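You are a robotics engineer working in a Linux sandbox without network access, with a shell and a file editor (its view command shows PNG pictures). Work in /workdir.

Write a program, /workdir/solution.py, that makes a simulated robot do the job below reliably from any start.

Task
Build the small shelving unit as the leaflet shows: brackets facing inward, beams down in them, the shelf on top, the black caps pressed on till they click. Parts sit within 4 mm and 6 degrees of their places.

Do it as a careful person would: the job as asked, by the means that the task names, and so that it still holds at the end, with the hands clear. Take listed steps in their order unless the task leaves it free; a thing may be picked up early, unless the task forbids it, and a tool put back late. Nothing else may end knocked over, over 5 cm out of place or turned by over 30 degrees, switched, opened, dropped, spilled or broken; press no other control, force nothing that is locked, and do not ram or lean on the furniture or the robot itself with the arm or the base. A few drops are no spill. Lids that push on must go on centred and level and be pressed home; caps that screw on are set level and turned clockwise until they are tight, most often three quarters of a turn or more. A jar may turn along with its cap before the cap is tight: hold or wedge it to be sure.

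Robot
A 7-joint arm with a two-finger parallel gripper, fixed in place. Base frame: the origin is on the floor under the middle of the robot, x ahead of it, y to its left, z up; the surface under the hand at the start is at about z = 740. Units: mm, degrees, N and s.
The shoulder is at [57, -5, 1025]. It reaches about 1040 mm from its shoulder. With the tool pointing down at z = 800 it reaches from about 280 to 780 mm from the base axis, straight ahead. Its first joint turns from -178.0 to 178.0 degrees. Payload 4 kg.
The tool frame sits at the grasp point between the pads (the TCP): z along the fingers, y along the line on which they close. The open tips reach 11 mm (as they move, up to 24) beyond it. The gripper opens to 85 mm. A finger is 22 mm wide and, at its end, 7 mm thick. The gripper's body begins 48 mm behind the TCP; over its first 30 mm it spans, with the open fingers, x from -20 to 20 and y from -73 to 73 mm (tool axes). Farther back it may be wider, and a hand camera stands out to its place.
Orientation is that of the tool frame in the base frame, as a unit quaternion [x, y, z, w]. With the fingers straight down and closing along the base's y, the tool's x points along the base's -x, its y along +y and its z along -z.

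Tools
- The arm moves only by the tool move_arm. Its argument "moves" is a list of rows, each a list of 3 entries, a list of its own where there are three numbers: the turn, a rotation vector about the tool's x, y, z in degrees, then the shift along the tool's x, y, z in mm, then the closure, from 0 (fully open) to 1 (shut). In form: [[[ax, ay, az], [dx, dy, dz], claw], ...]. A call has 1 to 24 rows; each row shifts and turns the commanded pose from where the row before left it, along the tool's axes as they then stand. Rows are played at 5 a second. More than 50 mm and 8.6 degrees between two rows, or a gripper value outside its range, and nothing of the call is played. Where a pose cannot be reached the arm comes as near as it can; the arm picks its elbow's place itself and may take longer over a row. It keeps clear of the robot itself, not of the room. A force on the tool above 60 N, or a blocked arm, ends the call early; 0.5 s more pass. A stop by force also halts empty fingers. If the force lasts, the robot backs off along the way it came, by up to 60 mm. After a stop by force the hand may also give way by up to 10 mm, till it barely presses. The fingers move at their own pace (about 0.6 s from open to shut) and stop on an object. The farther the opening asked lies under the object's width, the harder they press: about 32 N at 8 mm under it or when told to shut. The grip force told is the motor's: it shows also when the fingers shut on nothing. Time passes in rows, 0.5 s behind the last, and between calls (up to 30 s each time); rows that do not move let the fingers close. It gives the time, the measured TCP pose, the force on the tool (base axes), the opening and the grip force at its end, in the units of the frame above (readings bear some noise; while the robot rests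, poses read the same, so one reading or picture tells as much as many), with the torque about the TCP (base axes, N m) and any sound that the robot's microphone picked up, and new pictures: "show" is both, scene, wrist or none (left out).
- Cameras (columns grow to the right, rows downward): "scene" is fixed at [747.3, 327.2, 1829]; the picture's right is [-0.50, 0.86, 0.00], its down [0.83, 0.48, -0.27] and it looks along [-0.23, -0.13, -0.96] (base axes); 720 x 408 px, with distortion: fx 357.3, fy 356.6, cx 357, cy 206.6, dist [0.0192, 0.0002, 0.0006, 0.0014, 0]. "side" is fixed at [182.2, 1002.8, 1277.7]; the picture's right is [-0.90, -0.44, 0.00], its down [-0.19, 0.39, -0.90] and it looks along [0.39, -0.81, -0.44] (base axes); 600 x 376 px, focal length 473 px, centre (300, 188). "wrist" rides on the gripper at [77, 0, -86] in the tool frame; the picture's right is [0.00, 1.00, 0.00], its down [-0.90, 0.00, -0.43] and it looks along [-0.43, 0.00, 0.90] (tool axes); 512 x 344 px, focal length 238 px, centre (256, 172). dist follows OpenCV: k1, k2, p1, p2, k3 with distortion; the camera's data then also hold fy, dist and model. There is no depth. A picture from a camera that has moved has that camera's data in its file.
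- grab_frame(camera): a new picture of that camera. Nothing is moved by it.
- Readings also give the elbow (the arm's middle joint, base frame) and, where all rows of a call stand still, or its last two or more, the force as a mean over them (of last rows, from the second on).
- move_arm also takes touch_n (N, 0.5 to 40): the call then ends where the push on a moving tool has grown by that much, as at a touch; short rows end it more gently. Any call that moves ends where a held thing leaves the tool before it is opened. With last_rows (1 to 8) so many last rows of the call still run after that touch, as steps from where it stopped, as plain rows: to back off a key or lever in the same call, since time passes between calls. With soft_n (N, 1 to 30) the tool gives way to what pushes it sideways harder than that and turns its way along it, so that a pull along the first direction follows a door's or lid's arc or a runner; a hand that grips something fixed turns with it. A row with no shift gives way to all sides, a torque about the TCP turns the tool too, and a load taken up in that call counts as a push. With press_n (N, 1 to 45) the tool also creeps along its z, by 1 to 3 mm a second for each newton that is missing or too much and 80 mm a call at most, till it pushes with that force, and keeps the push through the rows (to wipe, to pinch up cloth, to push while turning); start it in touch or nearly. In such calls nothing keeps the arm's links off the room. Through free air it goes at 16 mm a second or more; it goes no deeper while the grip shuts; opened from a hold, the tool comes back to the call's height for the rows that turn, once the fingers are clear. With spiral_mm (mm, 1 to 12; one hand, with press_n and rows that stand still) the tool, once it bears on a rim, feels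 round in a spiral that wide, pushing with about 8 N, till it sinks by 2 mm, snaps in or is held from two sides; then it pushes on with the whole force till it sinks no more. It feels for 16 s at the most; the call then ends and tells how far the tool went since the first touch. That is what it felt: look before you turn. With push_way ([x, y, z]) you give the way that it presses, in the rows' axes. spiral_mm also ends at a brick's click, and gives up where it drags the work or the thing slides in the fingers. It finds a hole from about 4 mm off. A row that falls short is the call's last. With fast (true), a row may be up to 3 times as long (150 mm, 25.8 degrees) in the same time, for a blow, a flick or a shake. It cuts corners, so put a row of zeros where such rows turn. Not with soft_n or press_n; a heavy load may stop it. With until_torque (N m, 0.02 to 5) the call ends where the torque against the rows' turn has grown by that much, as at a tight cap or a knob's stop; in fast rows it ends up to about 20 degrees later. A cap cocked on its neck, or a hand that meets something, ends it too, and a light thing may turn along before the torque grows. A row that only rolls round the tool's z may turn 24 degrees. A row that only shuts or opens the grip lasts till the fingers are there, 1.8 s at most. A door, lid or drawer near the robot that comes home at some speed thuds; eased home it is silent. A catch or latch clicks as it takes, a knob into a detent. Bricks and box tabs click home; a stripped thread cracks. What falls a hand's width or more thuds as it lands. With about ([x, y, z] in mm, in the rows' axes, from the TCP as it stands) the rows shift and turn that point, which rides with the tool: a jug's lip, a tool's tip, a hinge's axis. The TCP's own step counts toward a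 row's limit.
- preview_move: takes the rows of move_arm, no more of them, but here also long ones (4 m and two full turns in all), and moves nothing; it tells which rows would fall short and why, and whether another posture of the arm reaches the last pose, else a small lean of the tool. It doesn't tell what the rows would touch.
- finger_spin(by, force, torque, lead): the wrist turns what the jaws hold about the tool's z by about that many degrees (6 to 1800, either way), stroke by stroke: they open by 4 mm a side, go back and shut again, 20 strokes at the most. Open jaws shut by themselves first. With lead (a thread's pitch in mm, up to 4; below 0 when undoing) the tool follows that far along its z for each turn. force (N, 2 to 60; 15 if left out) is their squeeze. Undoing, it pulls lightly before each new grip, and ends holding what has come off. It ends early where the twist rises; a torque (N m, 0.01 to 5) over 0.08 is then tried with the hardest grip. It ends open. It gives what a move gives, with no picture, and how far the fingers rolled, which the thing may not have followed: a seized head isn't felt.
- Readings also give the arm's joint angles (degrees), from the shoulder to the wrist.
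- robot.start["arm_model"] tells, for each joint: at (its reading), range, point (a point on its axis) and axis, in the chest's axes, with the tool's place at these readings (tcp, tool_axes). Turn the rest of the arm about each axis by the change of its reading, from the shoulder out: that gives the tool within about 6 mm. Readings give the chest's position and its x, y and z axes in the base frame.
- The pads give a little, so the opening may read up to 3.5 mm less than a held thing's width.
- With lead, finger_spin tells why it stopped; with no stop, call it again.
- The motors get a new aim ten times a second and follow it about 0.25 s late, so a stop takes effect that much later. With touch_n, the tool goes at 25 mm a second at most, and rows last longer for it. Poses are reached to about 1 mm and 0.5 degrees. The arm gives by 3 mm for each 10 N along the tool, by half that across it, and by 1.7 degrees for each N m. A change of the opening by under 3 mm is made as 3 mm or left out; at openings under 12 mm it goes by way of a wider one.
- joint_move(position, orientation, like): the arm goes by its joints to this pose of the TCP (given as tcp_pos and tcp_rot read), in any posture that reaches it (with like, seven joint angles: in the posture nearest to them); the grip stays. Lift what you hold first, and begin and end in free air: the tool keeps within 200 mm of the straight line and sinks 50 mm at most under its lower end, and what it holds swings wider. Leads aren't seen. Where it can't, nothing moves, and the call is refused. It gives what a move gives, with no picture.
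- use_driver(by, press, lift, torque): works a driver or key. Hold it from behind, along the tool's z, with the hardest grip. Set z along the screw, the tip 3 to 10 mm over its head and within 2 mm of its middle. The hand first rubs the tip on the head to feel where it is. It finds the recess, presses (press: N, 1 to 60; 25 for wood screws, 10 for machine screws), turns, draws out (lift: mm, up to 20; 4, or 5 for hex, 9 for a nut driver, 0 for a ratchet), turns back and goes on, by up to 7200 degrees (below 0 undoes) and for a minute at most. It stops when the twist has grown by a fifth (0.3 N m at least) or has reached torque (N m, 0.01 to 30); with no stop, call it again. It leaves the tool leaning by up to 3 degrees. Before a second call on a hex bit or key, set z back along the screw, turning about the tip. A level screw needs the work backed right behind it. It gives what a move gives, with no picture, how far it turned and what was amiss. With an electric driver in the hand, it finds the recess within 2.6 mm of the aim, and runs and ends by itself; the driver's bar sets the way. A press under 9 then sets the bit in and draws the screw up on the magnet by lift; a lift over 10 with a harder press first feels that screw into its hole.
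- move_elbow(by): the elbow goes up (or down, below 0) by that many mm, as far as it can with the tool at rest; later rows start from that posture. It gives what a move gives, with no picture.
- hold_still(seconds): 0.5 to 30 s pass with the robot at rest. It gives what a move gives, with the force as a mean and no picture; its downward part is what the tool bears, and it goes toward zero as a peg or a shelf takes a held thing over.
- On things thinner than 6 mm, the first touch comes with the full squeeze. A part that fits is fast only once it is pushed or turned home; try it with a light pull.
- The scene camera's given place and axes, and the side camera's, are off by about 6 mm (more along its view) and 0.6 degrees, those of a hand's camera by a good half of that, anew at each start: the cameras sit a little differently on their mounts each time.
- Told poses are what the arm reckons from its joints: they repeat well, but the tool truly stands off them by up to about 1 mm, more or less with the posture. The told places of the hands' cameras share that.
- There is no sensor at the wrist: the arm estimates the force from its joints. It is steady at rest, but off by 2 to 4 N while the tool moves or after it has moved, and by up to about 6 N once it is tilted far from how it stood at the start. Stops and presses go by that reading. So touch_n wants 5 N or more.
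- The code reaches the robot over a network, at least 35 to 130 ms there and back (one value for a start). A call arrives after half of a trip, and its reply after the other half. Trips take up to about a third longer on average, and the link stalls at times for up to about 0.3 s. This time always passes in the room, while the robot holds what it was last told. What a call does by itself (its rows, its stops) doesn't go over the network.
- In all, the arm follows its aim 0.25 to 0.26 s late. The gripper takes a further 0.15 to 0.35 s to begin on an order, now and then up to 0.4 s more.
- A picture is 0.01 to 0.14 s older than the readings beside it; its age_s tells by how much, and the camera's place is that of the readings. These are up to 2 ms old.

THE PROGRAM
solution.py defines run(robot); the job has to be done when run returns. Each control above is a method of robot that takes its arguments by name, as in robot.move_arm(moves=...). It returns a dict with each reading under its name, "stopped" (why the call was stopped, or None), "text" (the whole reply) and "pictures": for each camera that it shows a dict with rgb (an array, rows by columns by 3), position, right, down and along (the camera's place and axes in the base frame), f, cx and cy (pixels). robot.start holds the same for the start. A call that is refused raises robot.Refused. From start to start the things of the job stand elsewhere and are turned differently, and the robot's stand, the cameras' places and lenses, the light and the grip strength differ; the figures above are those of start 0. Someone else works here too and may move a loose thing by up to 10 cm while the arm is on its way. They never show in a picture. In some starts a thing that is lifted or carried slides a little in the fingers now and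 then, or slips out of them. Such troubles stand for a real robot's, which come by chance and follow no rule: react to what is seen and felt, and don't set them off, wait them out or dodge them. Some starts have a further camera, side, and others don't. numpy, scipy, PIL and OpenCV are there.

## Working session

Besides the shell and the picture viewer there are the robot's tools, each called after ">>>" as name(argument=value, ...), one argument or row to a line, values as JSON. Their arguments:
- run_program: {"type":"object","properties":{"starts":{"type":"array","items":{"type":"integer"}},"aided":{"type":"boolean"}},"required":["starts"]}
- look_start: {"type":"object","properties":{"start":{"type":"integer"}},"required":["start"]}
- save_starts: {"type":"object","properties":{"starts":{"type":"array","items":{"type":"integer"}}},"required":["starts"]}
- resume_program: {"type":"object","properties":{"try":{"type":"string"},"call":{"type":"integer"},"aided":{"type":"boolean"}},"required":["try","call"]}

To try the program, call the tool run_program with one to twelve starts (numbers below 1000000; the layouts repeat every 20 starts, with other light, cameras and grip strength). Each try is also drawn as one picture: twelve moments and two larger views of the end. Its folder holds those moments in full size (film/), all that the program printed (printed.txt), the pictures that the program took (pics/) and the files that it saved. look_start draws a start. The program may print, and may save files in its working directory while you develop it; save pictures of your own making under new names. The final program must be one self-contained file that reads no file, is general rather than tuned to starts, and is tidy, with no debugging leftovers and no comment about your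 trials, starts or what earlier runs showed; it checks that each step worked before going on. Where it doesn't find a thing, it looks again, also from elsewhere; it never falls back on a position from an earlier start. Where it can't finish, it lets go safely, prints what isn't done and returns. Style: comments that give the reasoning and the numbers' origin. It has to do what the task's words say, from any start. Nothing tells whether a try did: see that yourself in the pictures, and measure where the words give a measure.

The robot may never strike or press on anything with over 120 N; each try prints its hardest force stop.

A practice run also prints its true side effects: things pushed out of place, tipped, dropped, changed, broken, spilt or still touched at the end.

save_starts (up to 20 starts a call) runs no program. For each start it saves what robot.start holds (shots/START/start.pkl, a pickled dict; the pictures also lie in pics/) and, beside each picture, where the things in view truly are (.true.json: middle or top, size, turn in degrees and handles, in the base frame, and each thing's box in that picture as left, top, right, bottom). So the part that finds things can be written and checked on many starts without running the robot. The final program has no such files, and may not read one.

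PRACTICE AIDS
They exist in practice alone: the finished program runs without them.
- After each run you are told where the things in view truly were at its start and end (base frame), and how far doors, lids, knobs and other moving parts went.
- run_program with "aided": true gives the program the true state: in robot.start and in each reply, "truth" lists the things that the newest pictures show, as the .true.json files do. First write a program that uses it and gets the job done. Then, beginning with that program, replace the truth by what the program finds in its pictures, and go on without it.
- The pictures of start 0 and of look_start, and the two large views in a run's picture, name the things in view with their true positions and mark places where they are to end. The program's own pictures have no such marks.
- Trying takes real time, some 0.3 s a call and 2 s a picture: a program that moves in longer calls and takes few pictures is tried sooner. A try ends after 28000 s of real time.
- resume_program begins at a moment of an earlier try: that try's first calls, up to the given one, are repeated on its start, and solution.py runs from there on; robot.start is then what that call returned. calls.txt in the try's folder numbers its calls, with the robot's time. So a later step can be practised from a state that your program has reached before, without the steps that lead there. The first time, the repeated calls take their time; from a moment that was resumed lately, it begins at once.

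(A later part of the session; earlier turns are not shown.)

```bash
cd /workdir; cat dev/rec.py dev/lib.py dev/z3.py dev/ed.py dev/lg.sh dev/tr.sh dev/v.py dev/v2.py dev/h1.py; ls runs | tail -20; nproc
```

```text
# ---- dev recorder
import pickle,time,traceback,sys as _sys
_run=run
def run(robot):
    np.set_printoptions(precision=1,suppress=True,linewidth=200)
    out=open('log.txt','w'); views=[]; events=[]; state={'b':None,'truth':{}, 'calls':0}
    def L(*a): print('%6.1f #%d v%d'%(state['b'].arm.reading['t'] if state['b'] else 0,state['calls'],len(views)),*a,file=out); out.flush()
    def rel(T):
        b=state['b'].bench; T=inverse(b.base.pose)@T
        return '%s x%s z%s'%(T[:3,3].round(1),np.array2string(T[:3,0],precision=2),np.array2string(T[:3,2],precision=2))
    def wrap(cls,name,post):
        f=getattr(cls,name)
        def g(*a,**k):
            try: r=f(*a,**k)
            except Trouble as e:
                L('  !',name,e,*([state['b'].arm.joints,state['b'].arm.pose[:3,3],state['b'].arm.reading['text'][:200].replace('\n',' ')*(name=='follow')] if name in('follow','go') else [])); raise
            try: post(r,*a,**k)
            except Exception as e: L('logerr',name,repr(e))
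            return r
        setattr(cls,name,g)
    def pre(cls,name,fn):
        f=getattr(cls,name)
        def g(*a,**k):
            fn(*a,**k); return f(*a,**k)
        setattr(cls,name,g)
    class R:
        def __getattr__(s,n):
            f=getattr(robot,n)
            if n in('start','Refused'): return f
            def g(**k):
                try: r=f(**k); state['calls']+=1
                except robot.Refused as e:
                    L('    REFUSED',n,e,{a:np.round(b,2).tolist() for a,b in k.items() if a!='moves'},state['b'].arm.joints,state['b'].arm.pose[:3,3]); raise
                if n=='grab_frame' and k['camera']=='wrist':
                    p=dict(r['pictures']['wrist']); p['rgb']=cv2.imencode('.png',p['rgb'])[1]
                    b=state['b']; h=b.pilot.held
                    views.append(dict(picture=p,width=b.arm.width,truth=r.get('truth'),held=h and (h.name,h.pose.copy()),base=b.bench.base.pose,board=b.bench.board.pose,
                        loose=[(t.name,t.pose.copy()) for t in b.bench.loose],built={k:t.pose.copy() for k,t in b.bench.built.items()},caller=[fr.name for fr in traceback.extract_stack()[-9:-1] if fr.name!='g']))
                elif n!='grab_frame':
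                    if r['stopped'] or r.get('heard'): L('    robot:',(r['stopped'] or '').split(';')[0][:70],r.get('heard'),'F',r['wrist_force'],'w',r['gripper_width'])
                return r
            return g
    def truth_of(name,T):
        tr=views[-1]['truth'] if views else None
        tr=[t for t in tr or [] if t['name'].endswith(name) and t['name']!='shelving base']
        if not tr: return ''
        sh=PARTS[name].shape.corners; c=apply(T,(sh.min(0)+sh.max(0))/2)
        t=min(tr,key=lambda t:np.linalg.norm(c-t['centre'])); return '| err %s tilt %s yaw %s'%((c-t['centre']).round(1),t['tilt'],t['yaw'])
    last={}
    _bf=best_fit
    def bf(*a):
        r=_bf(*a); last['score']=r[1]; return r
    globals()['best_fit']=bf
    _fit=fit
    def ft(*a,**k):
        r=_fit(*a,**k); last.setdefault('fits',[]).append(r[1]); return r
    globals()['fit']=ft
    _ho=hollowness
    def ho(cap,side,view,others):
        r=_ho(cap,side,view,others)
        if r is not None: L('    hollow side %d (up %.1f): %.3f'%(side,side*cap.pose[2,2],r))
        return r
    globals()['hollowness']=ho
    def fits(): return np.array2string(np.array(last.pop('fits',[0])[-4:]),precision=2)
    def clear(*a,**k): last.pop('fits',None)
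    pre(Builder,'build',lambda s: state.update(b=s))
    wrap(Lookout,'locate_base',lambda r,s: L('base',s.bench.base.pose[:3,3],round(heading(s.bench.base.pose[:3,0]),2),'cam',np.array2string(difference(np.eye(4),s.pilot.camera.error),precision=2)))
    wrap(Lookout,'survey',lambda r,s,*a: L('survey',[(t.name[:5],*apply(inverse(s.bench.base.pose),t.pose[:3,3]).round().astype(int).tolist()) for t in s.bench.loose],'missing',{n:s.missing(n) for n in PARTS if s.missing(n)}))
    pre(Builder,'handle',lambda s,p,afresh=False: L('==',p.name,'afresh' if afresh else ''))
    wrap(Lookout,'inspect',lambda r,s,p: L('  inspect',p.name,'%.2f'%last['score'],rel(p.pose),truth_of(p.name,p.pose)))
    wrap(Planner,'plan',lambda m,s,p,*a: L('  plan',m.place,'lean %d>%d c%.1f open+%d/%d'%(lean(-(p.pose@m.grip)[:3,2]),lean(-(m.target@m.grip)[:3,2]),m.cost,m.opening-m.width,(m.release or 0)-m.width),'grip',m.grip[:3,3],'' if m.place else rel(m.target)))
    def conf(s,p,v): last['before']=p.pose; clear()
    pre(Lookout,'confirm',conf)
    wrap(Lookout,'confirm',lambda r,s,p,v: L('  confirm',difference(last['before'],p.pose),'last view',np.round(Edges(v[-1],p,2,s.bench.solids(p)).support(),0),truth_of(p.name,p.pose)))
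    def sh(s,v,**k): last['before']=s.pilot.held.pose; last['grasp']=s.pilot.grasp; clear()
    pre(Lookout,'see_held',sh)
    def shp(r,s,v,**k):
        h=s.pilot.held; n=len(last['fits']); D=h.pose@inverse(last['before'])
        L('  held %.2f%s moved'%(max(last['fits'][:3]),('/%.2f'%max(last['fits']))*bool(max(last['fits'])>max(last['fits'][:3])+.05)+'*'*(n>9)),np.r_[D[:3,3],spin_vector(D[:3,:3])],'w %.1f F'%s.pilot.arm.width,s.pilot.arm.force,truth_of(h.name,v.tool@h.pose))
    wrap(Lookout,'see_held',shp)
    pre(Lookout,'seat',clear)
    def seatp(r,s,place,v):
        h=s.pilot.held; 
        L('  seat',fits(),difference(s.bench.base.pose@PLACES[place],r)[[0,1,2,5]],'part',apply(inverse(r),(v.tool@h.pose)[:3,3]) if h else '')
    wrap(Lookout,'seat',seatp)
    wrap(Builder,'_height_over',lambda r,s,t: L('    height %.1f'%r,'F',s.arm.force))
    wrap(Builder,'_press_home',lambda r,s,c,m: L('    pressed',s.arm.clicks-c,'F',s.arm.force,'z',s.arm.pose[2,3]))
    pre(Builder,'_press_home',lambda s,c,m: L('    press from z',s.arm.pose[2,3]))
    pre(Builder,'push',lambda s,p,m,v: L('  push',m.target[:3,3]-p.pose[:3,3]))
    wrap(Arm,'follow',lambda *a,**k:None); wrap(Pilot,'go',lambda *a,**k:None)
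    pre(Builder,'_let_go',lambda s,o: L('  let go'))
    pre(Lookout,'check',clear)
    wrap(Lookout,'check',lambda r,s,place,v: L('  check',place,fits(),truth_of(place[0],s.bench.built[place].pose)))
    wrap(Builder,'step',lambda *a:None); wrap(Builder,'free_hand',lambda *a:None)
    pre(Lookout,'audit',lambda s: L('audit'))
    pre(Builder,'free_hand',lambda s: L('free hand'))
    if '_dev_setup' in globals(): _dev_setup(L,state,wrap,pre)
    try: _run(R())
    except Exception:
        L(traceback.format_exc()); print(traceback.format_exc()[-300:])
    finally:
        L('end cpu %.0f'%time.process_time())
        s={k:v for k,v in robot.start.items()}
        pickle.dump(dict(start=s,views=views),open('data.pkl','wb'))
import glob,pickle,json,time,sys,os
_src=''.join(open(f).read() for f in sorted(glob.glob('/workdir/src/*.py')))
open('/tmp/_all.py','w').write(_src)
exec(compile(_src,'/tmp/_all.py','exec'))
sys.path.insert(0,'/workdir/dev')
from mont import mont
np.set_printoptions(precision=2,suppress=True,linewidth=160)
P=lambda r: pose(r['tcp_pos'],Rotation.from_quat(r['tcp_rot']).as_matrix())
def load(f):
    D=pickle.load(open(f,'rb')); s=D['start']
    cam=Camera(s['pictures']['wrist'],P(s))
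    V=[View(cam,e['picture'],e['last']['gripper_width']) for e in D['log']]
    for v,e in zip(V,D['log']): v.tag=e.get('tag'); v.truth=e.get('truth')
    st=int(f.split('start')[-1].split('/')[0])
    truth=json.load(open(f'/workdir/shots/{st%20}/pics/000_scene.true.json'))['things']
    c=[x for x in truth if x['name']=='shelving post'][0]['centre']
    B=np.array([413+50*round((c[0]-101-413)/50),10+50*round((c[1]+195-10)/50),749.])
    return st,s,cam,V,truth,B
def draw(v,things,others=None,scale=1,colour=(0,255,0),gain=1.0):
    im=np.clip(v.rgb[...,::-1]*gain,0,255).astype('u1'); im=cv2.resize(im,None,fx=scale,fy=scale,interpolation=cv2.INTER_CUBIC)
    for t in things:
        e=Edges(v,t,2,others); px=(v.camera.project(e.local)+.5)*scale-.5
        for p,st,o in zip(px,e.strength,e.offset):
            x,y=np.round(p).astype(int)
            if 0<=x<im.shape[1] and 0<=y<im.shape[0]: im[y,x]=colour if st>.3 and abs(o)<1.5 else (255,0,255)
    return im
DATA=sorted(glob.glob('/workdir/runs/009_*/data.pkl'))
def prepared(f):
    st,s,cam,V,truth,B=load(f)
    base=Thing('base',BASE,pose(B),'steel')
    b,_=max([fit(base.at(shifted(base.pose,[x,y,0])),V[:1],None,trust([20,20,3,.3,.3,5]),(9,6,4,3)) for x in (-8,0,8) for y in (-8,0,8)],key=lambda e:e[1])
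    b,_=calibrate(b,V[:5],None)
    for v in V: v.sight=cam.open_sight(v.width)
    bench=Bench(b.pose); bench.base=b; bench.loose=[]
    balance_colours(b,V[:5])
    return st,s,cam,V,truth,bench
SH={'shelving post':POST,'long beam':LONG_BEAM,'short beam':SHORT_BEAM,'steel shelf':SHELF,'post cap':CAP}
def rough(truth):
    out=[]
    for t in truth:
        if t['name'] in SH:
            c=np.array(t['centre'],float); yaw=t['yaw']
            if t['name']=='shelving post': c+=[-5.5,5.5,0]
            if t['name']=='steel shelf': c[2]-=13; yaw+=90
            T=turned(yaw*Z,c)
            if 'beam' in t['name'] and t['tilt']>60: T=T@turned(90*X)
            out.append(Thing(t['name'],SH[t['name']],T)); out[-1].tilt=t['tilt']
    return out
def ids(v,things):
    S=Solids(things); eye=v.eye; rays=v.camera.rays[::2,::2]@eye[:3,:3].T
    depth=np.full(rays.shape[:2],np.inf); who=np.full(rays.shape[:2],-1)
    for n in range(len(S.owners)):
        d=S.entry(n,eye[:3,3],rays); m=d<depth; depth[m]=d[m]; who[m]=things.index(S.owners[n])
    who[~v.sight[::2,::2]]=-1
    return who
def crop(v,things,others,c,half=(45,35),scale=4,gain=1.):
    px=v.pixels(np.array(c,float)); im=draw(v,things,others,scale,gain=gain)
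    x,y=np.clip(((px-half)*scale).astype(int),0,[(512-2*half[0])*scale,(344-2*half[1])*scale]); return im[y:y+2*half[1]*scale,x:x+2*half[0]*scale]
class Rec:
    """a recorded run"""
    def __init__(s,name):
        s.dir=glob.glob(f'/workdir/runs/{name}*')[0]; D=pickle.load(open(s.dir+'/data.pkl','rb')); s.start=D['start']; s.E=D['views']
        s.cam=Camera(s.start['pictures']['wrist'],P(s.start)); s._v={}
        cal=[n for n,e in enumerate(s.E) if 'locate_base' in e['caller']]; V=[s.view(n) for n in cal[-9:]]
        b=Thing('base',BASE,s.E[cal[-1]]['base'],'steel'); bench=Bench(b.pose)
        b,_=calibrate(b,V[:5],bench.solids(bench.base)); balance_colours(b,V[:5]); b,s.share=calibrate(b,V,bench.solids(bench.base)); s.base=b
    def view(s,n):
        if n not in s._v:
            p=dict(s.E[n]['picture']); p['rgb']=cv2.imdecode(p['rgb'],1); s._v[n]=View(s.cam,p,s.E[n]['width'])
        return s._v[n]
    def bench(s,n):
        e=s.E[n]; b=Bench(e['board']); b.base=b.base.at(e['base']); b.loose=[PARTS[k].at(p) for k,p in e['loose']]; b.built={k:PARTS[k[0]].at(p) for k,p in e['built'].items()}
        return b
    def held(s,n):
        h=s.E[n]['held']; return h and PARTS[h[0]].at(s.view(n).tool@h[1])
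from lib import *
for run,n,name in (('015_start30',65,'long beam'),('015_start23',72,'short beam'),('015_start29',None,'long beam')):
    R=Rec(run)
    if n is None: n=[k for k,e in enumerate(R.E) if ('long beam',0) in e['built']][0]
    b=R.bench(n); K=Kinematics(R.start); pl=Planner(b,K)
    for p in [t for t in b.loose if t.name==name and abs(t.pose[2,1])>.7]:
        print(run,p.pose[:3,3],apply(inverse(b.board.pose),p.pose[:3,3]))
        for k in range(5):
            t=time.time(); m=pl.plan(p)
            print('  ','push' if not m.release else m.place,'lean %d>%d c%.1f o%d'%(lean(-(p.pose@m.grip)[:3,2]),lean(-(m.target@m.grip)[:3,2]),m.cost,m.opening-m.width),m.grip[:3,3],m.target[:3,3],m.target[2,:3],'%.1fs'%(time.time()-t))
            p.pose=m.target
            if m.place: break
def sub(f,a,b):
    s=open(f).read(); assert s.count(a)==1,(f,a,s.count(a)); open(f,'w').write(s.replace(a,b))
def between(f,a,b,new):
    s=open(f).read(); i=s.index(a); j=s.index(b,i); open(f,'w').write(s[:i]+new+s[j:])
G,A,S,P,F,L,K,W=['/workdir/src/'+n+'.py' for n in ('10_geometry','20_arm','30_sight','40_pilot','50_search','60_plan','70_lookout','80_work')]
#!/bin/bash
# lg.sh run from to : compact log between times
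awk -v a=$2 -v b=$3 '$1+0>=a && $1+0<=b' runs/$1*/log.txt | grep -v "check (\|let go\|! step\|free hand$\|audit$\|as much as was" | sed -E 's/ +/ /g; s/\[ /[/g; s/ \]/]/g; s/-0\. /0 /g; s/([0-9])\.([] ])/\1\2/g; s/ #[0-9]+ / /; s/ F \[[^]]*\]//' | cut -c1-${4:-170}
#!/bin/bash
# tr.sh run [before] [after]: context of each trouble
for d in runs/$1*; do echo "## $d $(tail -1 $d/log.txt)"; grep -v "check (\|let go\|free hand$\|audit$\|as much as was\|hollow side" $d/log.txt | grep -B${2:-4} -A${3:-0} "! step\|REFUSED\|logerr\|! free_hand\|Traceback" | sed -E 's/ +/ /g; s/\[ /[/g; s/ \]/]/g; s/-0\. /0 /g; s/([0-9])\.([] ])/\1\2/g; s/ #[0-9]+ / /; s/ F \[[^]]*\]//' | cut -c1-${4:-175}; done
from lib import *
# v.py run n n n ... : views with held/loose/built drawn
R=Rec(sys.argv[1]); ims=[]
for n in map(int,sys.argv[2:]):
    v=R.view(n); b=R.bench(n); h=R.held(n)
    T=b.loose+list(b.built.values())+([Thing(h.name,h.shape,h.pose)] if h else [])
    im=draw(v,T,Solids(b.furniture()+T),1); cv2.putText(im,f'v{n}',(3,12),0,.4,(0,255,255)); ims.append(im)
mont(ims,min(3,len(ims)),'v/a.png')
from lib import *
# v2.py run n ... : raw | held drawn as it was BEFORE this view's see_held (recorded at picture time)
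ims=[]
for a in sys.argv[1:]:
    run,ns=a.split(':'); R=Rec(run)
    for n in map(int,ns.split(',')):
        v=R.view(n); b=R.bench(n); h=R.held(n)
        T=[Thing(h.name,h.shape,h.pose)] if h else b.loose
        im=draw(v,T,b.solids(),1); cv2.putText(im,f'{run[-2:]} v{n}',(3,12),0,.4,(0,255,255)); ims.append(im)
mont(ims,min(3,len(ims)),'v/a.png')
from lib import *
import types
# replay see_held over recorded runs
def terr(e,name,T):
    tr=[t for t in e['truth'] or [] if t['name'].endswith(name) and t['name']!='shelving base']
    if not tr: return None
    sh=PARTS[name].shape.corners; c=apply(T,(sh.min(0)+sh.max(0))/2)
    t=min(tr,key=lambda t:np.linalg.norm(c-t['centre'])); return c-t['centre']
_fit=fit; SC=[]
def fit(*a,**k):
    r=_fit(*a,**k); SC.append(r[1]); return r
import lib; lib.fit=fit
for run in sys.argv[1:]:
    R=Rec(run); pil=types.SimpleNamespace(held=None,grasp=None,bench=None); out=[]; prev=None; worst=[]
    for n,e in enumerate(R.E):
        if not e['held']: prev=None; continue
        first=prev is None; prev=n
        if first: pil.held=PARTS[e['held'][0]].at(e['held'][1]); pil.grasp=e['held'][1]
        pil.bench=R.bench(n); lk=Lookout(None,pil); v=R.view(n); SC.clear()
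        try: lk.see_held(v,just_taken=first)
        except Trouble as t: print(run,n,t); continue
        er=terr(e,pil.held.name,v.tool@pil.held.pose)
        if er is not None:
            worst.append(np.linalg.norm(er))
            if np.linalg.norm(er)>2.6 or len(SC)>20: print(run[-2:],n,pil.held.name,'first'*first,'steady %.2f best %.2f'%(max(SC[:3]),max(SC)),'*'*(len(SC)>20),er.round(1))
    print(run,len(worst),np.percentile(worst,[50,90,100]))
009_start86
010_start20
011_start17
012_start17
012_start20
013_start17
014_start20
014_start27
015_start23
015_start29
015_start30
015_start32
017_start23
017_start32
019_start17
019_start20
019_start27
019_start29
019_start30
019_start31
2
```

```bash
cd /workdir; dev/tr.sh 019_start30 6 1 190 | head -120
```

```text
## runs/019_start30 1593.1 #875 v221 end cpu 115
 259.9 v36 height 22.6
 262.4 v37 held 0.53 moved [0 0 0 0 0 0] w 18.0 | err [-0.4 -0.4 22.8] tilt 0 yaw -90.0
 262.4 v37 seat [0.59] [-0.3 -0.3 0 0] part [-0.2 -0.5 46.2]
 266.0 v38 held 0.59 moved [0 0.3 0 0.1 0 -0] w 18.0 | err [-1.2 -0.3 22.9] tilt 0 yaw -90.0
 266.0 v38 height 22.8
 266.0 v38 height 22.8
 267.6 v38 ! step the post does not go in
 278.8 v39 held 0.43/0.57* moved [0 -0.5 0 -0.1 0 0] w 18.0 | err [0.6 -1.2 23] tilt 0 yaw 60.0
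--
 502.7 v79 held 0.81 moved [0 0 0 0 0 0] w 12.1 | err [0.6 0.3 0.8] tilt 1 yaw 90.0
 502.7 v79 height 0.0
 507.3 v80 == long beam 
 519.0 v82 inspect long beam 0.57 [150.1 -388.3 2.5] x[0 -1 -0] z[-0.79 0 0.62] | err [0 -0.3 6.1] tilt 90 yaw -90.0
 519.0 v82 plan ('long beam', 1) lean 51>0 c8.3 open+8/22 grip [42 0 28] 
 529.7 v83 confirm [-0.1 -0.1 0 1 0 0] last view [94 176] | err [0 -0.2 6] tilt 90 yaw -90.0
 537.9 v83 ! step the fingers did not get hold of the long beam
 575.6 v87 == long beam 
--
 805.2 v119 plan ('short beam', 1) lean 0>0 c1.3 open+22/22 grip [0 0 16] 
 809.9 v120 confirm [0.2 0 0 0 0 -0] last view [94 111] | err [0.1 -0.6 0.6] tilt 0 yaw -170.0
 815.7 v121 held 0.76 moved [-0.1 -0.9 0.1 0 0 0] w 12.1 | err [0.4 -0.5 0.6] tilt 0 yaw -170.0
 818.9 v122 held 0.84 moved [-0.1 0 0 0 0 -0.1] w 12.1 | err [0.5 -0.4 0.6] tilt 0 yaw -170.0
 821.2 v122 robot: the held thing left the tool thud w 0.0
 824.1 v122 ! go the held thing left the tool [-19.1 25.3 -15.2 81.1 6.8 74.6 4.6] [528.9 -75.6 1012.9]
 824.1 v122 ! step the held thing left the tool
 904.8 v135 survey [('shelf', 50, 270, 14), ('cap', 9, 412, 4), ('cap', -176, 101, -1), ('cap', -111, 338, 8), ('cap', -68, 195, 8), ('short', -37, -137, 11)] missing {}
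 904.8 v135 == short beam 
 917.3 v137 inspect short beam 0.75 [-36.3 -137.3 11] x[1 0.02 -0] z[0 0 1] | err [0.1 -0.7 0.6] tilt 0 yaw -179.0
 917.3 v137 ! plan no grip on the short beam can be reached
 917.3 v137 ! step no grip on the short beam can be reached
 953.7 v141 == short beam 
 971.4 v143 inspect short beam 0.74 [-36.2 -137.3 11] x[1 0.02 -0] z[0 0 1] | err [0.2 -0.7 0.6] tilt 0 yaw -179.0
 971.4 v143 ! plan no grip on the short beam can be reached
 971.4 v143 ! step no grip on the short beam can be reached
1003.3 v147 == short beam 
1020.0 v149 inspect short beam 0.72 [-36.2 -137.4 11] x[1 0.02 -0] z[0 0 1] | err [0.2 -0.8 0.6] tilt 0 yaw -179.0
1020.0 v149 ! plan no grip on the short beam can be reached
1020.0 v149 ! step no grip on the short beam can be reached
1052.2 v153 == short beam 
1069.8 v155 inspect short beam 0.74 [-36.3 -137.6 11] x[1 0.02 -0] z[0 0 1] | err [0 -1 0.6] tilt 0 yaw -179.0
1069.8 v155 ! plan no grip on the short beam can be reached
1069.8 v155 ! step no grip on the short beam can be reached
1163.0 v168 survey [('shelf', 50, 270, 14), ('cap', 9, 412, 4), ('cap', -176, 101, -1), ('cap', -111, 338, 8), ('cap', -68, 195, 8), ('short', -37, -137, 11)] missing {}
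1163.0 v168 == short beam 
1184.9 v170 inspect short beam 0.75 [-36.4 -137.4 11] x[1 0.02 -0] z[0 0 1] | err [0 -0.8 0.6] tilt 0 yaw -179.0
1184.9 v170 ! plan no grip on the short beam can be reached
1184.9 v170 ! step no grip on the short beam can be reached
1222.1 v174 == short beam 
1239.0 v176 inspect short beam 0.72 [-36.2 -137.3 11] x[1 0.02 -0] z[0 0 1] | err [0.2 -0.7 0.6] tilt 0 yaw -179.0
1239.0 v176 ! plan no grip on the short beam can be reached
1239.0 v176 ! step no grip on the short beam can be reached
1269.8 v180 == short beam 
1286.7 v182 inspect short beam 0.74 [-36.2 -137.4 11] x[1 0.02 -0] z[0 0 1] | err [0.1 -0.8 0.6] tilt 0 yaw -179.0
1286.7 v182 ! plan no grip on the short beam can be reached
1286.7 v182 ! step no grip on the short beam can be reached
1318.5 v186 == short beam 
1335.5 v188 inspect short beam 0.71 [-36.4 -137.2 11] x[1 0.02 -0] z[0 0 1] | err [-0.1 -0.6 0.6] tilt 0 yaw -179.0
1335.5 v188 ! plan no grip on the short beam can be reached
1335.5 v188 ! step no grip on the short beam can be reached
1421.9 v201 survey [('shelf', 50, 270, 14), ('cap', 9, 412, 4), ('cap', -176, 101, -1), ('cap', -111, 338, 8), ('cap', -68, 195, 8), ('short', -37, -137, 11)] missing {}
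1421.9 v201 == short beam 
1446.2 v203 inspect short beam 0.73 [-36.4 -137.2 11] x[1 0.02 -0] z[0 0 1] | err [0 -0.6 0.6] tilt 0 yaw -179.0
1446.2 v203 ! plan no grip on the short beam can be reached
1446.2 v203 ! step no grip on the short beam can be reached
1476.9 v207 == short beam 
1493.7 v209 inspect short beam 0.73 [-36.1 -137.4 11] x[1 0.02 -0] z[0 0 1] | err [0.2 -0.8 0.6] tilt 0 yaw -179.0
1493.7 v209 ! plan no grip on the short beam can be reached
1493.7 v209 ! step no grip on the short beam can be reached
1525.7 v213 == short beam 
1542.4 v215 inspect short beam 0.74 [-36.3 -137.4 11] x[1 0.02 -0] z[0 0 1] | err [0.1 -0.8 0.6] tilt 0 yaw -179.0
1542.4 v215 ! plan no grip on the short beam can be reached
1542.4 v215 ! step no grip on the short beam can be reached
1572.7 v219 == short beam 
1589.4 v221 inspect short beam 0.73 [-36.3 -137.3 11] x[1 0.02 -0] z[0 0 1] | err [0 -0.7 0.6] tilt 0 yaw -179.0
1589.4 v221 ! plan no grip on the short beam can be reached
1589.4 v221 ! step no grip on the short beam can be reached
1593.1 v221 end cpu 115
```

```bash
cd /workdir; dev/tr.sh 019_start17 5 0 170 | head -60;  dev/tr.sh 019_start31 5 1 170
```

```text
## runs/019_start17 1280.4 #659 v174 end cpu 132
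 457.4 v62 held 0.87 moved [0 0.4 -0.1 0 0.1 -0.2] w 12.0 | err [-0.3 0.2 0.5] tilt 0 yaw -90.0
 460.6 v63 held 0.80 moved [0 0 2.1 0 0 0] w 12.0 | err [-0.4 0.6 0.1] tilt 0 yaw -90.0
 460.6 v63 robot: stopped in row 5: the held thing left the tool thud w 0.0
 462.3 v63 ! follow stopped in row 5: the held thing left the tool [-32 34.1 -13.5 76.5 8 70.2 -72.2] [540.5 -214.3 959.6]
 462.3 v63 ! go stopped in row 5: the held thing left the tool [-32 34.1 -13.5 76.5 8 70.2 -72.2] [540.5 -214.3 959.6]
 462.3 v63 ! step stopped in row 5: the held thing left the tool
 548.5 v76 survey [('shelf', 50, 270, 14), ('long ', 25, -275, 11), ('short', -94, -387, 11), ('short', -68, -275, 11), ('cap', -50, 379, 8), ('cap', -115, 361, 8), ('cap
 548.5 v76 == long beam 
 561.2 v78 inspect long beam 0.46 [5.8 -276.2 9.3] x[0 -1 -0] z[-0.94 0 -0.33] | err [0.1 0.2 0.7] tilt 114 yaw -90.0
 561.2 v78 ! plan no grip on the long beam can be reached
 561.2 v78 ! step no grip on the long beam can be reached
 601.6 v82 == long beam 
 609.0 v84 inspect long beam 0.50 [24.4 -275.3 11] x[0 1 -0] z[0 0 1] | err [-0.2 0.1 0.5] tilt 0 yaw -90.0
 609.0 v84 ! plan no grip on the long beam can be reached
 609.0 v84 ! step no grip on the long beam can be reached
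 641.6 v88 == long beam 
 662.3 v90 inspect long beam 0.45 [5.9 -275.7 10.6] x[0 -1 0] z[0.87 0 0.49] | err [0.2 0.6 2.1] tilt 114 yaw -90.0
 662.3 v90 ! plan no grip on the long beam can be reached
 662.3 v90 ! step no grip on the long beam can be reached
 695.0 v94 == long beam 
 702.4 v96 inspect long beam 0.52 [24.4 -275.2 11] x[0 1 -0] z[0 0 1] | err [-0.2 0.2 0.5] tilt 0 yaw -90.0
 702.4 v96 ! plan no grip on the long beam can be reached
 702.4 v96 ! step no grip on the long beam can be reached
 733.6 v100 == long beam 
 752.9 v102 inspect long beam 0.46 [5.5 -275.8 10.2] x[0.01 -1 -0] z[0.9 0.01 0.43] | err [-0.2 0.6 1.6] tilt 114 yaw -90.0
 752.9 v102 ! plan no grip on the long beam can be reached
 752.9 v102 ! step no grip on the long beam can be reached
 784.6 v106 == long beam 
 791.9 v108 inspect long beam 0.54 [24.5 -275.1 11] x[0 1 -0] z[0 0 1] | err [-0.2 0.3 0.5] tilt 0 yaw -90.0
 791.9 v108 ! plan no grip on the long beam can be reached
 791.9 v108 ! step no grip on the long beam can be reached
 823.4 v112 == long beam 
 832.2 v114 inspect long beam 0.43 [6 -276.3 9.6] x[0 -1 -0] z[-0.93 0 -0.37] | err [0.4 0.1 1.1] tilt 114 yaw -90.0
 832.2 v114 ! plan no grip on the long beam can be reached
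 832.2 v114 ! step no grip on the long beam can be reached
 867.5 v118 == long beam 
 875.7 v120 inspect long beam 0.52 [24.4 -275.1 11] x[0 1 -0] z[0 0 1] | err [-0.2 0.3 0.5] tilt 0 yaw -90.0
 875.7 v120 ! plan no grip on the long beam can be reached
 875.7 v120 ! step no grip on the long beam can be reached
 972.0 v133 survey [('shelf', 50, 270, 14), ('short', -94, -387, 11), ('short', -68, -275, 11), ('cap', -50, 379, 8), ('cap', -115, 361, 8), ('cap', -126, 254, 8), ('cap'
 972.0 v133 == long beam 
 983.5 v135 inspect long beam 0.44 [24.5 -275 11] x[0 -1 0] z[0 0 1] | err [-0.1 0.4 0.5] tilt 0 yaw -90.0
 983.5 v135 ! plan no grip on the long beam can be reached
 983.5 v135 ! step no grip on the long beam can be reached
1022.1 v139 == long beam 
1029.3 v141 inspect long beam 0.51 [24.5 -275 11] x[0 -1 0] z[0 0 1] | err [-0.2 0.4 0.5] tilt 0 yaw -90.0
1029.3 v141 ! plan no grip on the long beam can be reached
1029.3 v141 ! step no grip on the long beam can be reached
1062.2 v145 == long beam 
1069.5 v147 inspect long beam 0.53 [24.4 -275.1 11] x[0 -1 0] z[0 0 1] | err [-0.3 0.3 0.5] tilt 0 yaw -90.0
1069.5 v147 ! plan no grip on the long beam can be reached
1069.5 v147 ! step no grip on the long beam can be reached
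1100.7 v151 == long beam 
1109.4 v153 inspect long beam 0.52 [24.4 -275 11] x[0 -1 0] z[0 0 1] | err [-0.2 0.4 0.5] tilt 0 yaw -90.0
1109.4 v153 ! plan no grip on the long beam can be reached
1109.4 v153 ! step no grip on the long beam can be reached
1205.7 v166 survey [('shelf', 50, 270, 14), ('short', -94, -387, 11), ('short', -68, -275, 11), ('cap', -50, 379, 8), ('cap', -115, 361, 8), ('cap', -126, 254, 8), ('cap'
1205.7 v166 == long beam 
1233.1 v168 inspect long beam 0.44 [24.1 -274.9 11] x[0 1 -0] z[0 0 1] | err [-0.6 0.5 0.5] tilt 0 yaw -90.0
## runs/019_start31 1437.8 #775 v185 end cpu 101
 686.6 v99 press from z 937.1
 690.2 v99 robot: snap w 24.8
 691.9 v99 pressed 1 z 936.0
 696.7 v100 == cap 
 718.2 v102 ! inspect the cap is not where it was
 718.2 v102 ! step the cap is not where it was
 844.4 v115 survey [('cap', -103, 436, -1), ('cap', -85, 345, 8), ('cap', -186, 112, -1)] missing {}
--
 938.4 v125 plan None lean 15>74 c7.4 open+22/22 grip [0 16.1 9.5] [-115 -450 -1] x[0 1 -0] z[0 0 1]
 946.0 v126 confirm [0.2 0 -0.4 0 0.7 0] last view [52 74] | err [0.1 0.5 1.6] tilt 90 yaw -59.0
 952.6 v127 held 0.48 moved [-0.5 -0.6 -0.4 0 -0.1 0] w 24.8 | err [1.6 1.3 0.9] tilt 90 yaw -12.0
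 956.1 v128 held 0.87 moved [0 0.5 0 0 0 -0] w 24.8 | err [0.9 1.1 1.8] tilt 90 yaw -12.0
 956.1 v128 ! go no free way [-34.3 53.7 5.8 68.1 -10.3 72.8 -15.8] [503.1 -296.9 809.5]
 956.1 v128 ! step no free way
 963.3 v129 held 0.82 moved [0 0.5 0 0 0 0] w 24.8 | err [1.2 1.2 0.7] tilt 90 yaw 178.0
```

```bash
cd /workdir; python3 dev/v2.py 019_start17:76,77,83 019_start30:135,136,29,31,33,82; cp v/a.png v/b.png; dev/lg.sh 019_start30 200 600 150 | grep -v "seat\|height"
```

```text
 206.8 v26 confirm [0.1 -0.2 0 0 0 0.3] last view [59 81] | err [-0.3 -0.6 0.6] tilt 0 yaw -90.0
 212.9 v27 held 0.86 moved [0.1 -0.5 -0.1 0 0.2 0] w 18.0 | err [-0.9 -0.1 0.8] tilt 0 yaw -90.0
 216.1 v28 held 0.46/0.56 moved [0 0 5.3 0 0 -0] w 18.0 | err [-1.2 -0.6 24.5] tilt 0 yaw -90.0
 238.4 v29 held 0.47 moved [0 -0.1 0 0 0 0] w 18.0 | err [-0.9 -0.3 25.5] tilt 0 yaw -90.0
 241.8 v30 held 0.47/0.55 moved [0 -0.1 2 0 0 -0] w 18.0 | err [-0.5 -0.8 23.2] tilt 0 yaw -90.0
 244.3 v31 held 0.50 moved [0 -0.1 0 0 0 0] w 18.0 | err [-0.1 -0.8 23.5] tilt 0 yaw -90.0
 247.7 v32 held 0.60 moved [0 0 0 0 0 0] w 18.0 | err [-0.7 -0.2 23.4] tilt 0 yaw -90.0
 250.2 v33 held 0.48 moved [0 0 0 0 0 0] w 18.0 | err [-0.7 -0.6 23.4] tilt 0 yaw -90.0
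 253.6 v34 held 0.57 moved [0 0.3 0 0.1 0 -0] w 18.0 | err [-0.3 -0.8 23.5] tilt 0 yaw -90.0
 256.3 v35 held 0.49 moved [0 -0.1 0 0 0 0] w 18.0 | err [-0.7 0 23.7] tilt 0 yaw -90.0
 259.9 v36 held 0.60 moved [0 -0.1 0 0 0 -0] w 18.0 | err [-1.2 -0.6 23.3] tilt 0 yaw -90.0
 262.4 v37 held 0.53 moved [0 0 0 0 0 0] w 18.0 | err [-0.4 -0.4 22.8] tilt 0 yaw -90.0
 266.0 v38 held 0.59 moved [0 0.3 0 0.1 0 -0] w 18.0 | err [-1.2 -0.3 22.9] tilt 0 yaw -90.0
 278.8 v39 held 0.43/0.57* moved [0 -0.5 0 -0.1 0 0] w 18.0 | err [0.6 -1.2 23] tilt 0 yaw 60.0
 281.5 v40 held 0.41/0.59* moved [0 0 0 0 0 0] w 18.0 | err [0.7 -0.7 23] tilt 0 yaw 60.0
 283.2 v40 ! follow the arm fell short [-44 38.5 1.9 75.3 -1 65.9 16] [449.4 -390.8 917.3]
 316.4 v44 == post 
 327.3 v46 inspect post 0.77 [94.9 -302.2 80] x[-0.01 -1 0] z[0 0 1] | err [0 -0.9 0.6] tilt 0 yaw -90.0
 327.3 v46 plan ('post', 1) lean 0>0 c1.3 open+22/22 grip [0 0 67.9] 
 333.5 v47 confirm [-0.1 0.1 0 0 0 0.3] last view [62 93] | err [0.1 -0.7 0.6] tilt 0 yaw -90.0
 339.4 v48 held 0.73 moved [-0.3 -0.6 -0.3 0 0 -0] w 18.0 | err [0.2 -0.2 0.8] tilt 0 yaw -90.0
 342.6 v49 held 0.71 moved [0 0 0 0 0 -0] w 18.0 | err [0.9 -0.2 1.1] tilt 0 yaw -90.0
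 346.8 v50 held 0.52/0.66 moved [0 -0.1 3.3 0 0 0] w 18.0 | err [1.2 -0.8 0.8] tilt 0 yaw -90.0
 348.6 v51 held 0.67 moved [0 -0.1 0 0 0 0] w 18.0 | err [0.9 -0.8 0.8] tilt 0 yaw -90.0
 353.4 v52 held 0.68 moved [0 0 0 0 0 -0] w 18.0 | err [1.1 -0.5 1.1] tilt 0 yaw -90.0
 357.9 v53 == post 
 366.6 v55 inspect post 0.70 [94.6 -357.9 80] x[0 -1 0] z[0 0 1] | err [0 -0.5 0.5] tilt 0 yaw -90.0
 366.6 v55 plan ('post', 2) lean 0>0 c1.6 open+22/22 grip [0 0 67.9] 
 387.0 v56 confirm [0 0 0 0 0 -0.1] last view [57 81] | err [-0.1 -0.6 0.5] tilt 0 yaw -90.0
 393.1 v57 held 0.88 moved [0.2 -0.5 0 0 0.2 0] w 18.0 | err [-0.7 0 0.4] tilt 0 yaw -90.0
 396.3 v58 held 0.84 moved [0 0 0 0 0 0] w 18.0 | err [-0.2 -0.3 0.6] tilt 0 yaw -90.0
 408.9 v59 held 0.84 moved [0 -0.1 0 0 0 -0] w 18.0 | err [0.1 -0.7 1] tilt 0 yaw 90.0
 413.7 v60 held 0.73 moved [0 -0.1 0 0 0 0] w 18.0 | err [1 -1.1 0.5] tilt 0 yaw 90.0
 418.2 v61 == post 
 426.5 v63 inspect post 0.55 [-115.1 -451.3 71] x[0.51 0.86 -0] z[0 0 1] | err [1 -0.4 0.5] tilt 0 yaw 60.0
 426.5 v63 plan ('post', 3) lean 0>0 c1.9 open+22/22 grip [0 0 67.9] 
 432.3 v64 confirm [0 0 0 0 0 -0.3] last view [49 89] | err [1 -0.4 0.5] tilt 0 yaw 60.0
 438.9 v65 held 0.58 moved [-0.3 -0.6 -0.3 0 -0.1 0] w 18.0 | err [0.9 -0.5 1.1] tilt 0 yaw 59.0
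 442.1 v66 held 0.71 moved [0 0 0 0 0 -0] w 18.0 | err [1 -0.6 0.8] tilt 0 yaw 59.0
 445.4 v67 held 0.76 moved [0 0 0 0 0 -0] w 18.0 | err [0.4 -1.7 1.4] tilt 0 yaw 0.0
 447.2 v68 held 0.78 moved [0 0 0 0 0 0] w 18.0 | err [0.1 -1.6 0.7] tilt 0 yaw 0.0
 449.0 v69 held 0.78 moved [0 0 0 0 0 -0] w 18.0 | err [0.3 -1.7 1.4] tilt 0 yaw 0.0
 453.9 v70 held 0.65 moved [0 0 0 0 0 0] w 18.0 | err [-0.3 -1.2 1.1] tilt 0 yaw 0.0
 458.5 v71 == long beam 
 466.2 v73 inspect long beam 0.67 [63.8 -329 11] x[0.02 1 -0] z[0 0 1] | err [0.5 -0.2 0.6] tilt 0 yaw -91.0
 466.2 v73 plan ('long beam', 0) lean 15>14 c3.8 open+14/22 grip [-6.2 0 23.2] 
 470.6 v74 confirm [0 0.1 0 0 0 -0] last view [84 131] | err [0.4 -0.2 0.6] tilt 0 yaw -91.0
 476.5 v75 held 0.87 moved [0 -1 -0.2 0 0.1 -0.1] w 12.1 | err [0.6 -1 1.1] tilt 1 yaw -91.0
 479.7 v76 held 0.75 moved [0 -0.1 0 0 0 -0] w 12.1 | err [0.5 -1 0.4] tilt 1 yaw -91.0
 492.2 v77 held 0.88 moved [0 0.1 0 0 0 0.1] w 12.1 | err [0.3 -0.1 0.7] tilt 1 yaw 90.0
 494.0 v78 held 0.87 moved [0 0 0 0 0 -0] w 12.1 | err [0.7 0.1 1] tilt 1 yaw 90.0
 502.7 v79 held 0.81 moved [0 0 0 0 0 0] w 12.1 | err [0.6 0.3 0.8] tilt 1 yaw 90.0
 507.3 v80 == long beam 
 519.0 v82 inspect long beam 0.57 [150.1 -388.3 2.5] x[0 -1 -0] z[-0.79 0 0.62] | err [0 -0.3 6.1] tilt 90 yaw -90.0
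 519.0 v82 plan ('long beam', 1) lean 51>0 c8.3 open+8/22 grip [42 0 28] 
 529.7 v83 confirm [-0.1 -0.1 0 1 0 0] last view [94 176] | err [0 -0.2 6] tilt 90 yaw -90.0
 575.6 v87 == long beam 
 584.7 v89 inspect long beam 0.83 [155.2 -388.3 -3] x[0.03 -1 0] z[-1 -0.03 0] | err [0.1 -0.2 0.5] tilt 90 yaw -88.0
 584.7 v89 plan None lean 59>29 c8.4 open+22/22 grip [36.3 16.6 0] [-115 -450 91.5] x[0 0 -1] z[1 0 -0]
 591.3 v90 confirm [0.3 0 -0.1 0 0.1 0] last view [89 101] | err [0.2 -0.6 0.6] tilt 90 yaw -88.0
 597.2 v91 held 0.82 moved [-0.3 -0.9 -0.1 0.1 -0.2 -0] w 21.9 | err [0.7 -1.7 1] tilt 90 yaw -88.0
```

View /workdir/v/b.png

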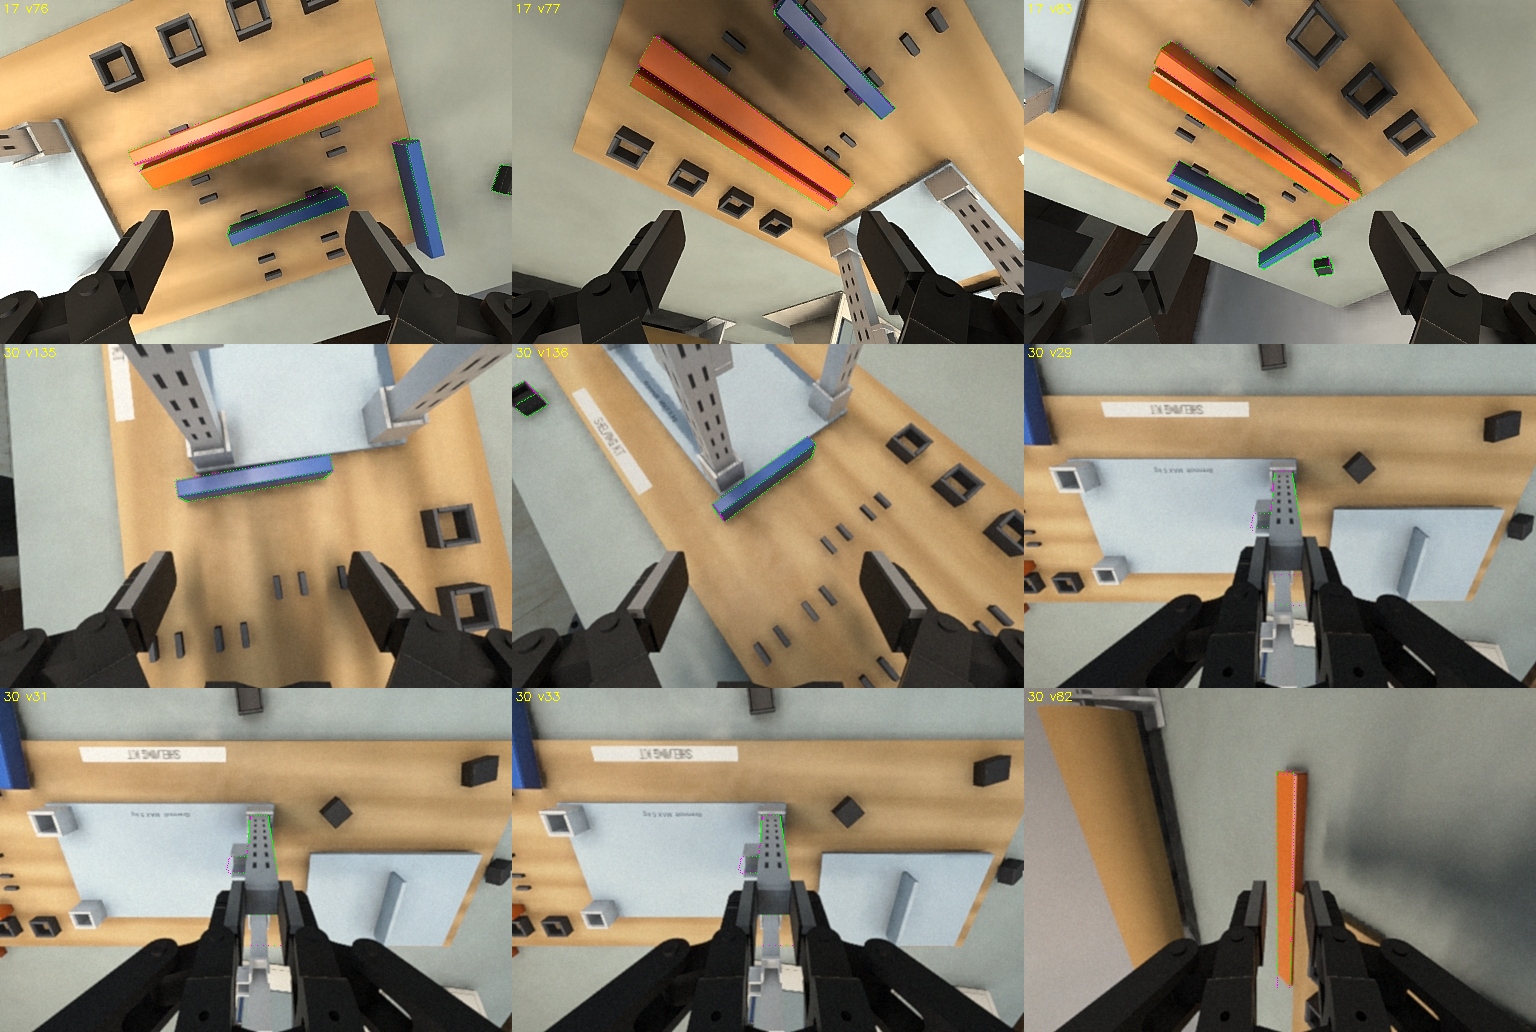

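```bash
cd /workdir; for d in runs/01[0-9]*; do [ -f $d/log.txt ] || continue; echo "## $d $(grep -m1 ' base ' $d/log.txt | cut -c15-50)"; grep -B3 "robot:.*left the tool" $d/log.txt | grep "held \|left the" | awk '{print}' | sed -E 's/ +/ /g' | cut -c1-110 | grep -B1 "left the" | grep -v '^--'; grep "! follow.*left the" $d/log.txt | sed -E 's/ +/ /g; s/.*\] \[/   at [/' | cut -c1-40; done; dev/tr.sh 019_start20 2 0 150 | grep -v "! go\|! follow\|^--" | head -50
```

```text
## runs/011_start17 base [563.   60.4 749.6] 0.12 cam [-
 186.8 #89 v24 held 0.85 moved [-0.2 0.1 -0.7 0. 0.1 0. ] w 18.1 F [-0.8 0.3 -2.3] | err [0.3 0.4 1.5] tilt 0 
 188.8 #91 v24 robot: the held thing left the tool thud F [-0.1, 0.9, -0.6] w 0.0
## runs/012_start17 base [563.   60.4 749.6] 0.12 cam [-
## runs/012_start20 base [512.3 110.6 749.3] -0.02 cam [
 138.4 #66 v19 held 0.77* moved [-0. 0.1 -0.1 -0.1 0.2 0. ] w 18.2 F [ 1.7 0.3 -1.4] | err [-0.5 0.5 0.4] tilt
 140.4 #68 v19 robot: the held thing left the tool thud F [1.4, 0.5, 1.0] w 0.0
 272.3 #145 v41 held 0.74* moved [-0.1 -0. -0.2 -0. 0. 0. ] w 18.2 F [ 0.8 0.3 -0.5] | err [-1. 0.2 1. ] tilt 
 274.3 #147 v41 robot: the held thing left the tool thud F [2.1, 0.1, 0.3] w 0.0
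## runs/014_start20 base [512.3 110.4 749.3] -0.03 cam [
## runs/014_start27 base [562.7 159.7 749.8] -0.09 cam [
## runs/015_start23 base [513.   59.  749.6] 0.17 cam [ 
 674.6 #372 v97 robot: stopped in row 3: the held thing left the tool None F [-0.3, -1.3, 1.1] w 0.0
## runs/015_start29 base [463.7 109.8 749.4] 0.03 cam [-
1032.3 #543 v132 held 0.88 moved [ 0.1 0. -0. 0. 0. -0. ] w 21.9 F [-1.2 1.1 -0.6] | err [ 0.6 -0.3 0.6] tilt 
1048.8 #546 v132 robot: stopped in row 6: the held thing left the tool None F [-0.1, 1.0, -0.6] w 0.0
## runs/015_start30 base [563.1  59.9 749.6] 0.04 cam [-
 613.5 #338 v90 held 0.53 moved [-0. 0.2 -0. -0.1 -0. 0. ] w 21.9 F [-0.4 -0.6 -1.9] | err [-0.4 -1.3 0.2] til
 613.5 #339 v90 robot: stopped in row 3: the held thing left the tool None F [-0.9, 1.3, -0.8] w 0.0
## runs/015_start32 base [611.9  60.1 749.7] 0.22 cam [-
1351.2 #722 v177 held 0.78 moved [-0. 0. -0.1 0. -0. -0. ] w 24.7 F [-1.4 -0.8 0.2] | err [-0.6 0.3 1. ] tilt 
1351.2 #723 v177 robot: stopped in row 13: the held thing left the tool thud F [-1.7, -0.5, 1.6] w 0.0
1505.4 #792 v196 held 0.75 moved [ 0.4 -0. 0.2 0. 0. -0. ] w 25.2 F [ 0. 1.6 -0.3] | err [-0.8 -0.6 0.2] tilt 
1505.4 #793 v196 robot: stopped in row 4: the held thing left the tool None F [2.4, 1.2, -1.7] w 0.0
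## runs/017_start23 base [513.1  59.1 749.6] 0.1 cam [ 2
## runs/017_start32 base [611.9  60.  749.7] 0.24 cam [-
## runs/019_start17 base [563.   60.4 749.5] 0.07 cam [-
 460.6 #249 v63 held 0.80 moved [ 0. -0. 2.1 -0. 0. 0. ] w 12.0 F [-0.5 -0.3 -2.1] | err [-0.4 0.6 0.1] tilt 0
 460.6 #250 v63 robot: stopped in row 5: the held thing left the tool thud F [0.0, -1.2, -0.5] w 0.0
   at [ 540.5 -214.3 959.6]
## runs/019_start20 base [512.3 110.5 749.2] 0.09 cam [ 
 371.0 #186 v46 held 0.71 moved [ 0. -0.1 0. -0. 0. 0. ] w 18.2 F [ 1.3 -1.7 0.7] | err [-0.6 0.3 0. ] tilt 0 
 371.0 #187 v46 robot: stopped in row 10: the held thing left the tool None F [0.7, -0.9, 1.5] w 0.0
 753.9 #413 v107 held 0.76 moved [ 0. 0.1 0. 0. -0. -0.1] w 11.9 F [ 0.8 -0.6 -0.8] | err [-0.3 30.4 0.3] tilt
 753.9 #414 v107 robot: stopped in row 4: the held thing left the tool None F [0.6, -0.4, 1.0] w 0.0
1047.9 #582 v149 held 0.89 moved [-0. 0. 1.7 -0. 0. -0.1] w 11.9 F [ 0.3 -1.2 -0.6] | err [-1.5 0.1 -1.1] tilt
1050.2 #584 v149 robot: the held thing left the tool thud F [0.9, -0.6, 0.9] w 0.0
1165.5 #642 v166 held 0.79 moved [ 0.1 -0.1 -0. -0.1 0. 0.1] w 22.1 F [ 0.8 -0.3 0.2] | err [-0.8 0.4 0.3] til
1165.5 #643 v166 robot: stopped in row 4: the held thing left the tool None F [0.8, -1.5, 0.2] w 0.0
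1337.0 #737 v190 held 0.95 moved [ 0. -0. 0. 0. 0. -0.] w 11.9 F [ 1.6 -0.5 1.1] | err [-0.8 0.3 0.8] tilt 90 
1344.9 #740 v190 robot: the held thing left the tool None F [0.8, 0.4, 0.8] w 0.0
1446.3 #801 v208 held 0.82 moved [-0. -0. 2.1 0. 0. -0. ] w 11.9 F [ 1.7 -0.5 0.4] | err [-1.6 0.9 -1.4] tilt 
1446.3 #802 v208 robot: stopped in row 9: the held thing left the tool thud F [1.4, -0.1, -1.5] w 0.0
1579.9 #868 v225 held 0.85 moved [ 0.1 0.1 -0.1 0. 0.1 -0.2] w 11.9 F [ 0.6 -0.3 1.2] | err [-1.1 -0.1 0.1] ti
1579.9 #869 v225 robot: stopped in row 5: the held thing left the tool None F [1.4, -0.5, 0.4] w 0.0
   at [483.5 -51.5 947.7]
   at [ 491.4 -165. 928.3]
   at [ 548.3 -234.7 818.3]
   at [ 585.7 -293.3 988.1]
   at [ 625. -366.3 806.2]
## runs/019_start27 base [562.7 159.7 749.9] 0.02 cam [-
## runs/019_start29 base [463.7 109.8 749.5] -0.09 cam [
## runs/019_start30 base [563.1  59.7 749.6] 0.12 cam [-
 818.9 #493 v122 held 0.84 moved [-0.1 0. 0. -0. -0. -0.1] w 12.1 F [-2.5 0.5 -1.9] | err [ 0.5 -0.4 0.6] tilt
 821.2 #495 v122 robot: the held thing left the tool thud F [0.3, 0.1, 0.5] w 0.0
## runs/019_start31 base [613.  161.  750.1] 0.15 cam [-
## runs/019_start20 2301.5 #1306 v328 end cpu 162
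 373.6 v46 ! step stopped in row 10: the held thing left the tool
 457.9 v61 inspect post 0.66 [-73.2 -207.7 22.8] x[-0.2 -0.02 0.98] z[-0.89 0.43 -0.17] | err [-0.3 -0.4 1] tilt 100 yaw 180.0
 457.9 v61 ! plan no grip on the post can be reached
 457.9 v61 ! step no grip on the post can be reached
 620.7 v87 held 0.95 moved [0 0 0 0 0 0] w 22.1 | err [-1 -0.2 -0.1] tilt 90 yaw 83.0
 633.9 v89 ! inspect the long beam is not where it was
 633.9 v89 ! step the long beam is not where it was
 755.5 v107 ! step stopped in row 4: the held thing left the tool
 916.3 v133 held 0.91 moved [0 -0.1 0 0 0 0] w 22.1 | err [-1.3 0.3 0.5] tilt 90 yaw -120.0
 916.3 v133 ! step no free way
1050.2 v149 robot: the held thing left the tool thud w 0.0
1053.4 v149 ! step the held thing left the tool
1165.5 v166 robot: stopped in row 4: the held thing left the tool None w 0.0
1167.6 v166 ! step stopped in row 4: the held thing left the tool
1344.9 v190 robot: the held thing left the tool None w 0.0
1348.5 v190 ! step the held thing left the tool
1449.0 v208 ! step stopped in row 9: the held thing left the tool
1579.9 v225 robot: stopped in row 5: the held thing left the tool None w 0.0
1582.5 v225 ! step stopped in row 5: the held thing left the tool
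1759.4 v248 held 0.73 moved [0.3 -0.1 0.1 0 0 -0] w 11.9 | err [-0.5 0.5 0.7] tilt 90 yaw -8.0
1762.6 v249 held 0.73 moved [0 0 0 0 0 -0] w 11.9 | err [-1.3 1.1 0.6] tilt 90 yaw -25.0
1763.8 v249 REFUSED joint_move it found no way there; nothing moved {'position': [423.1, -351.08, 979.24], 'like': [-57.0, 15.94, 6.78, 124.29, -87.33
```

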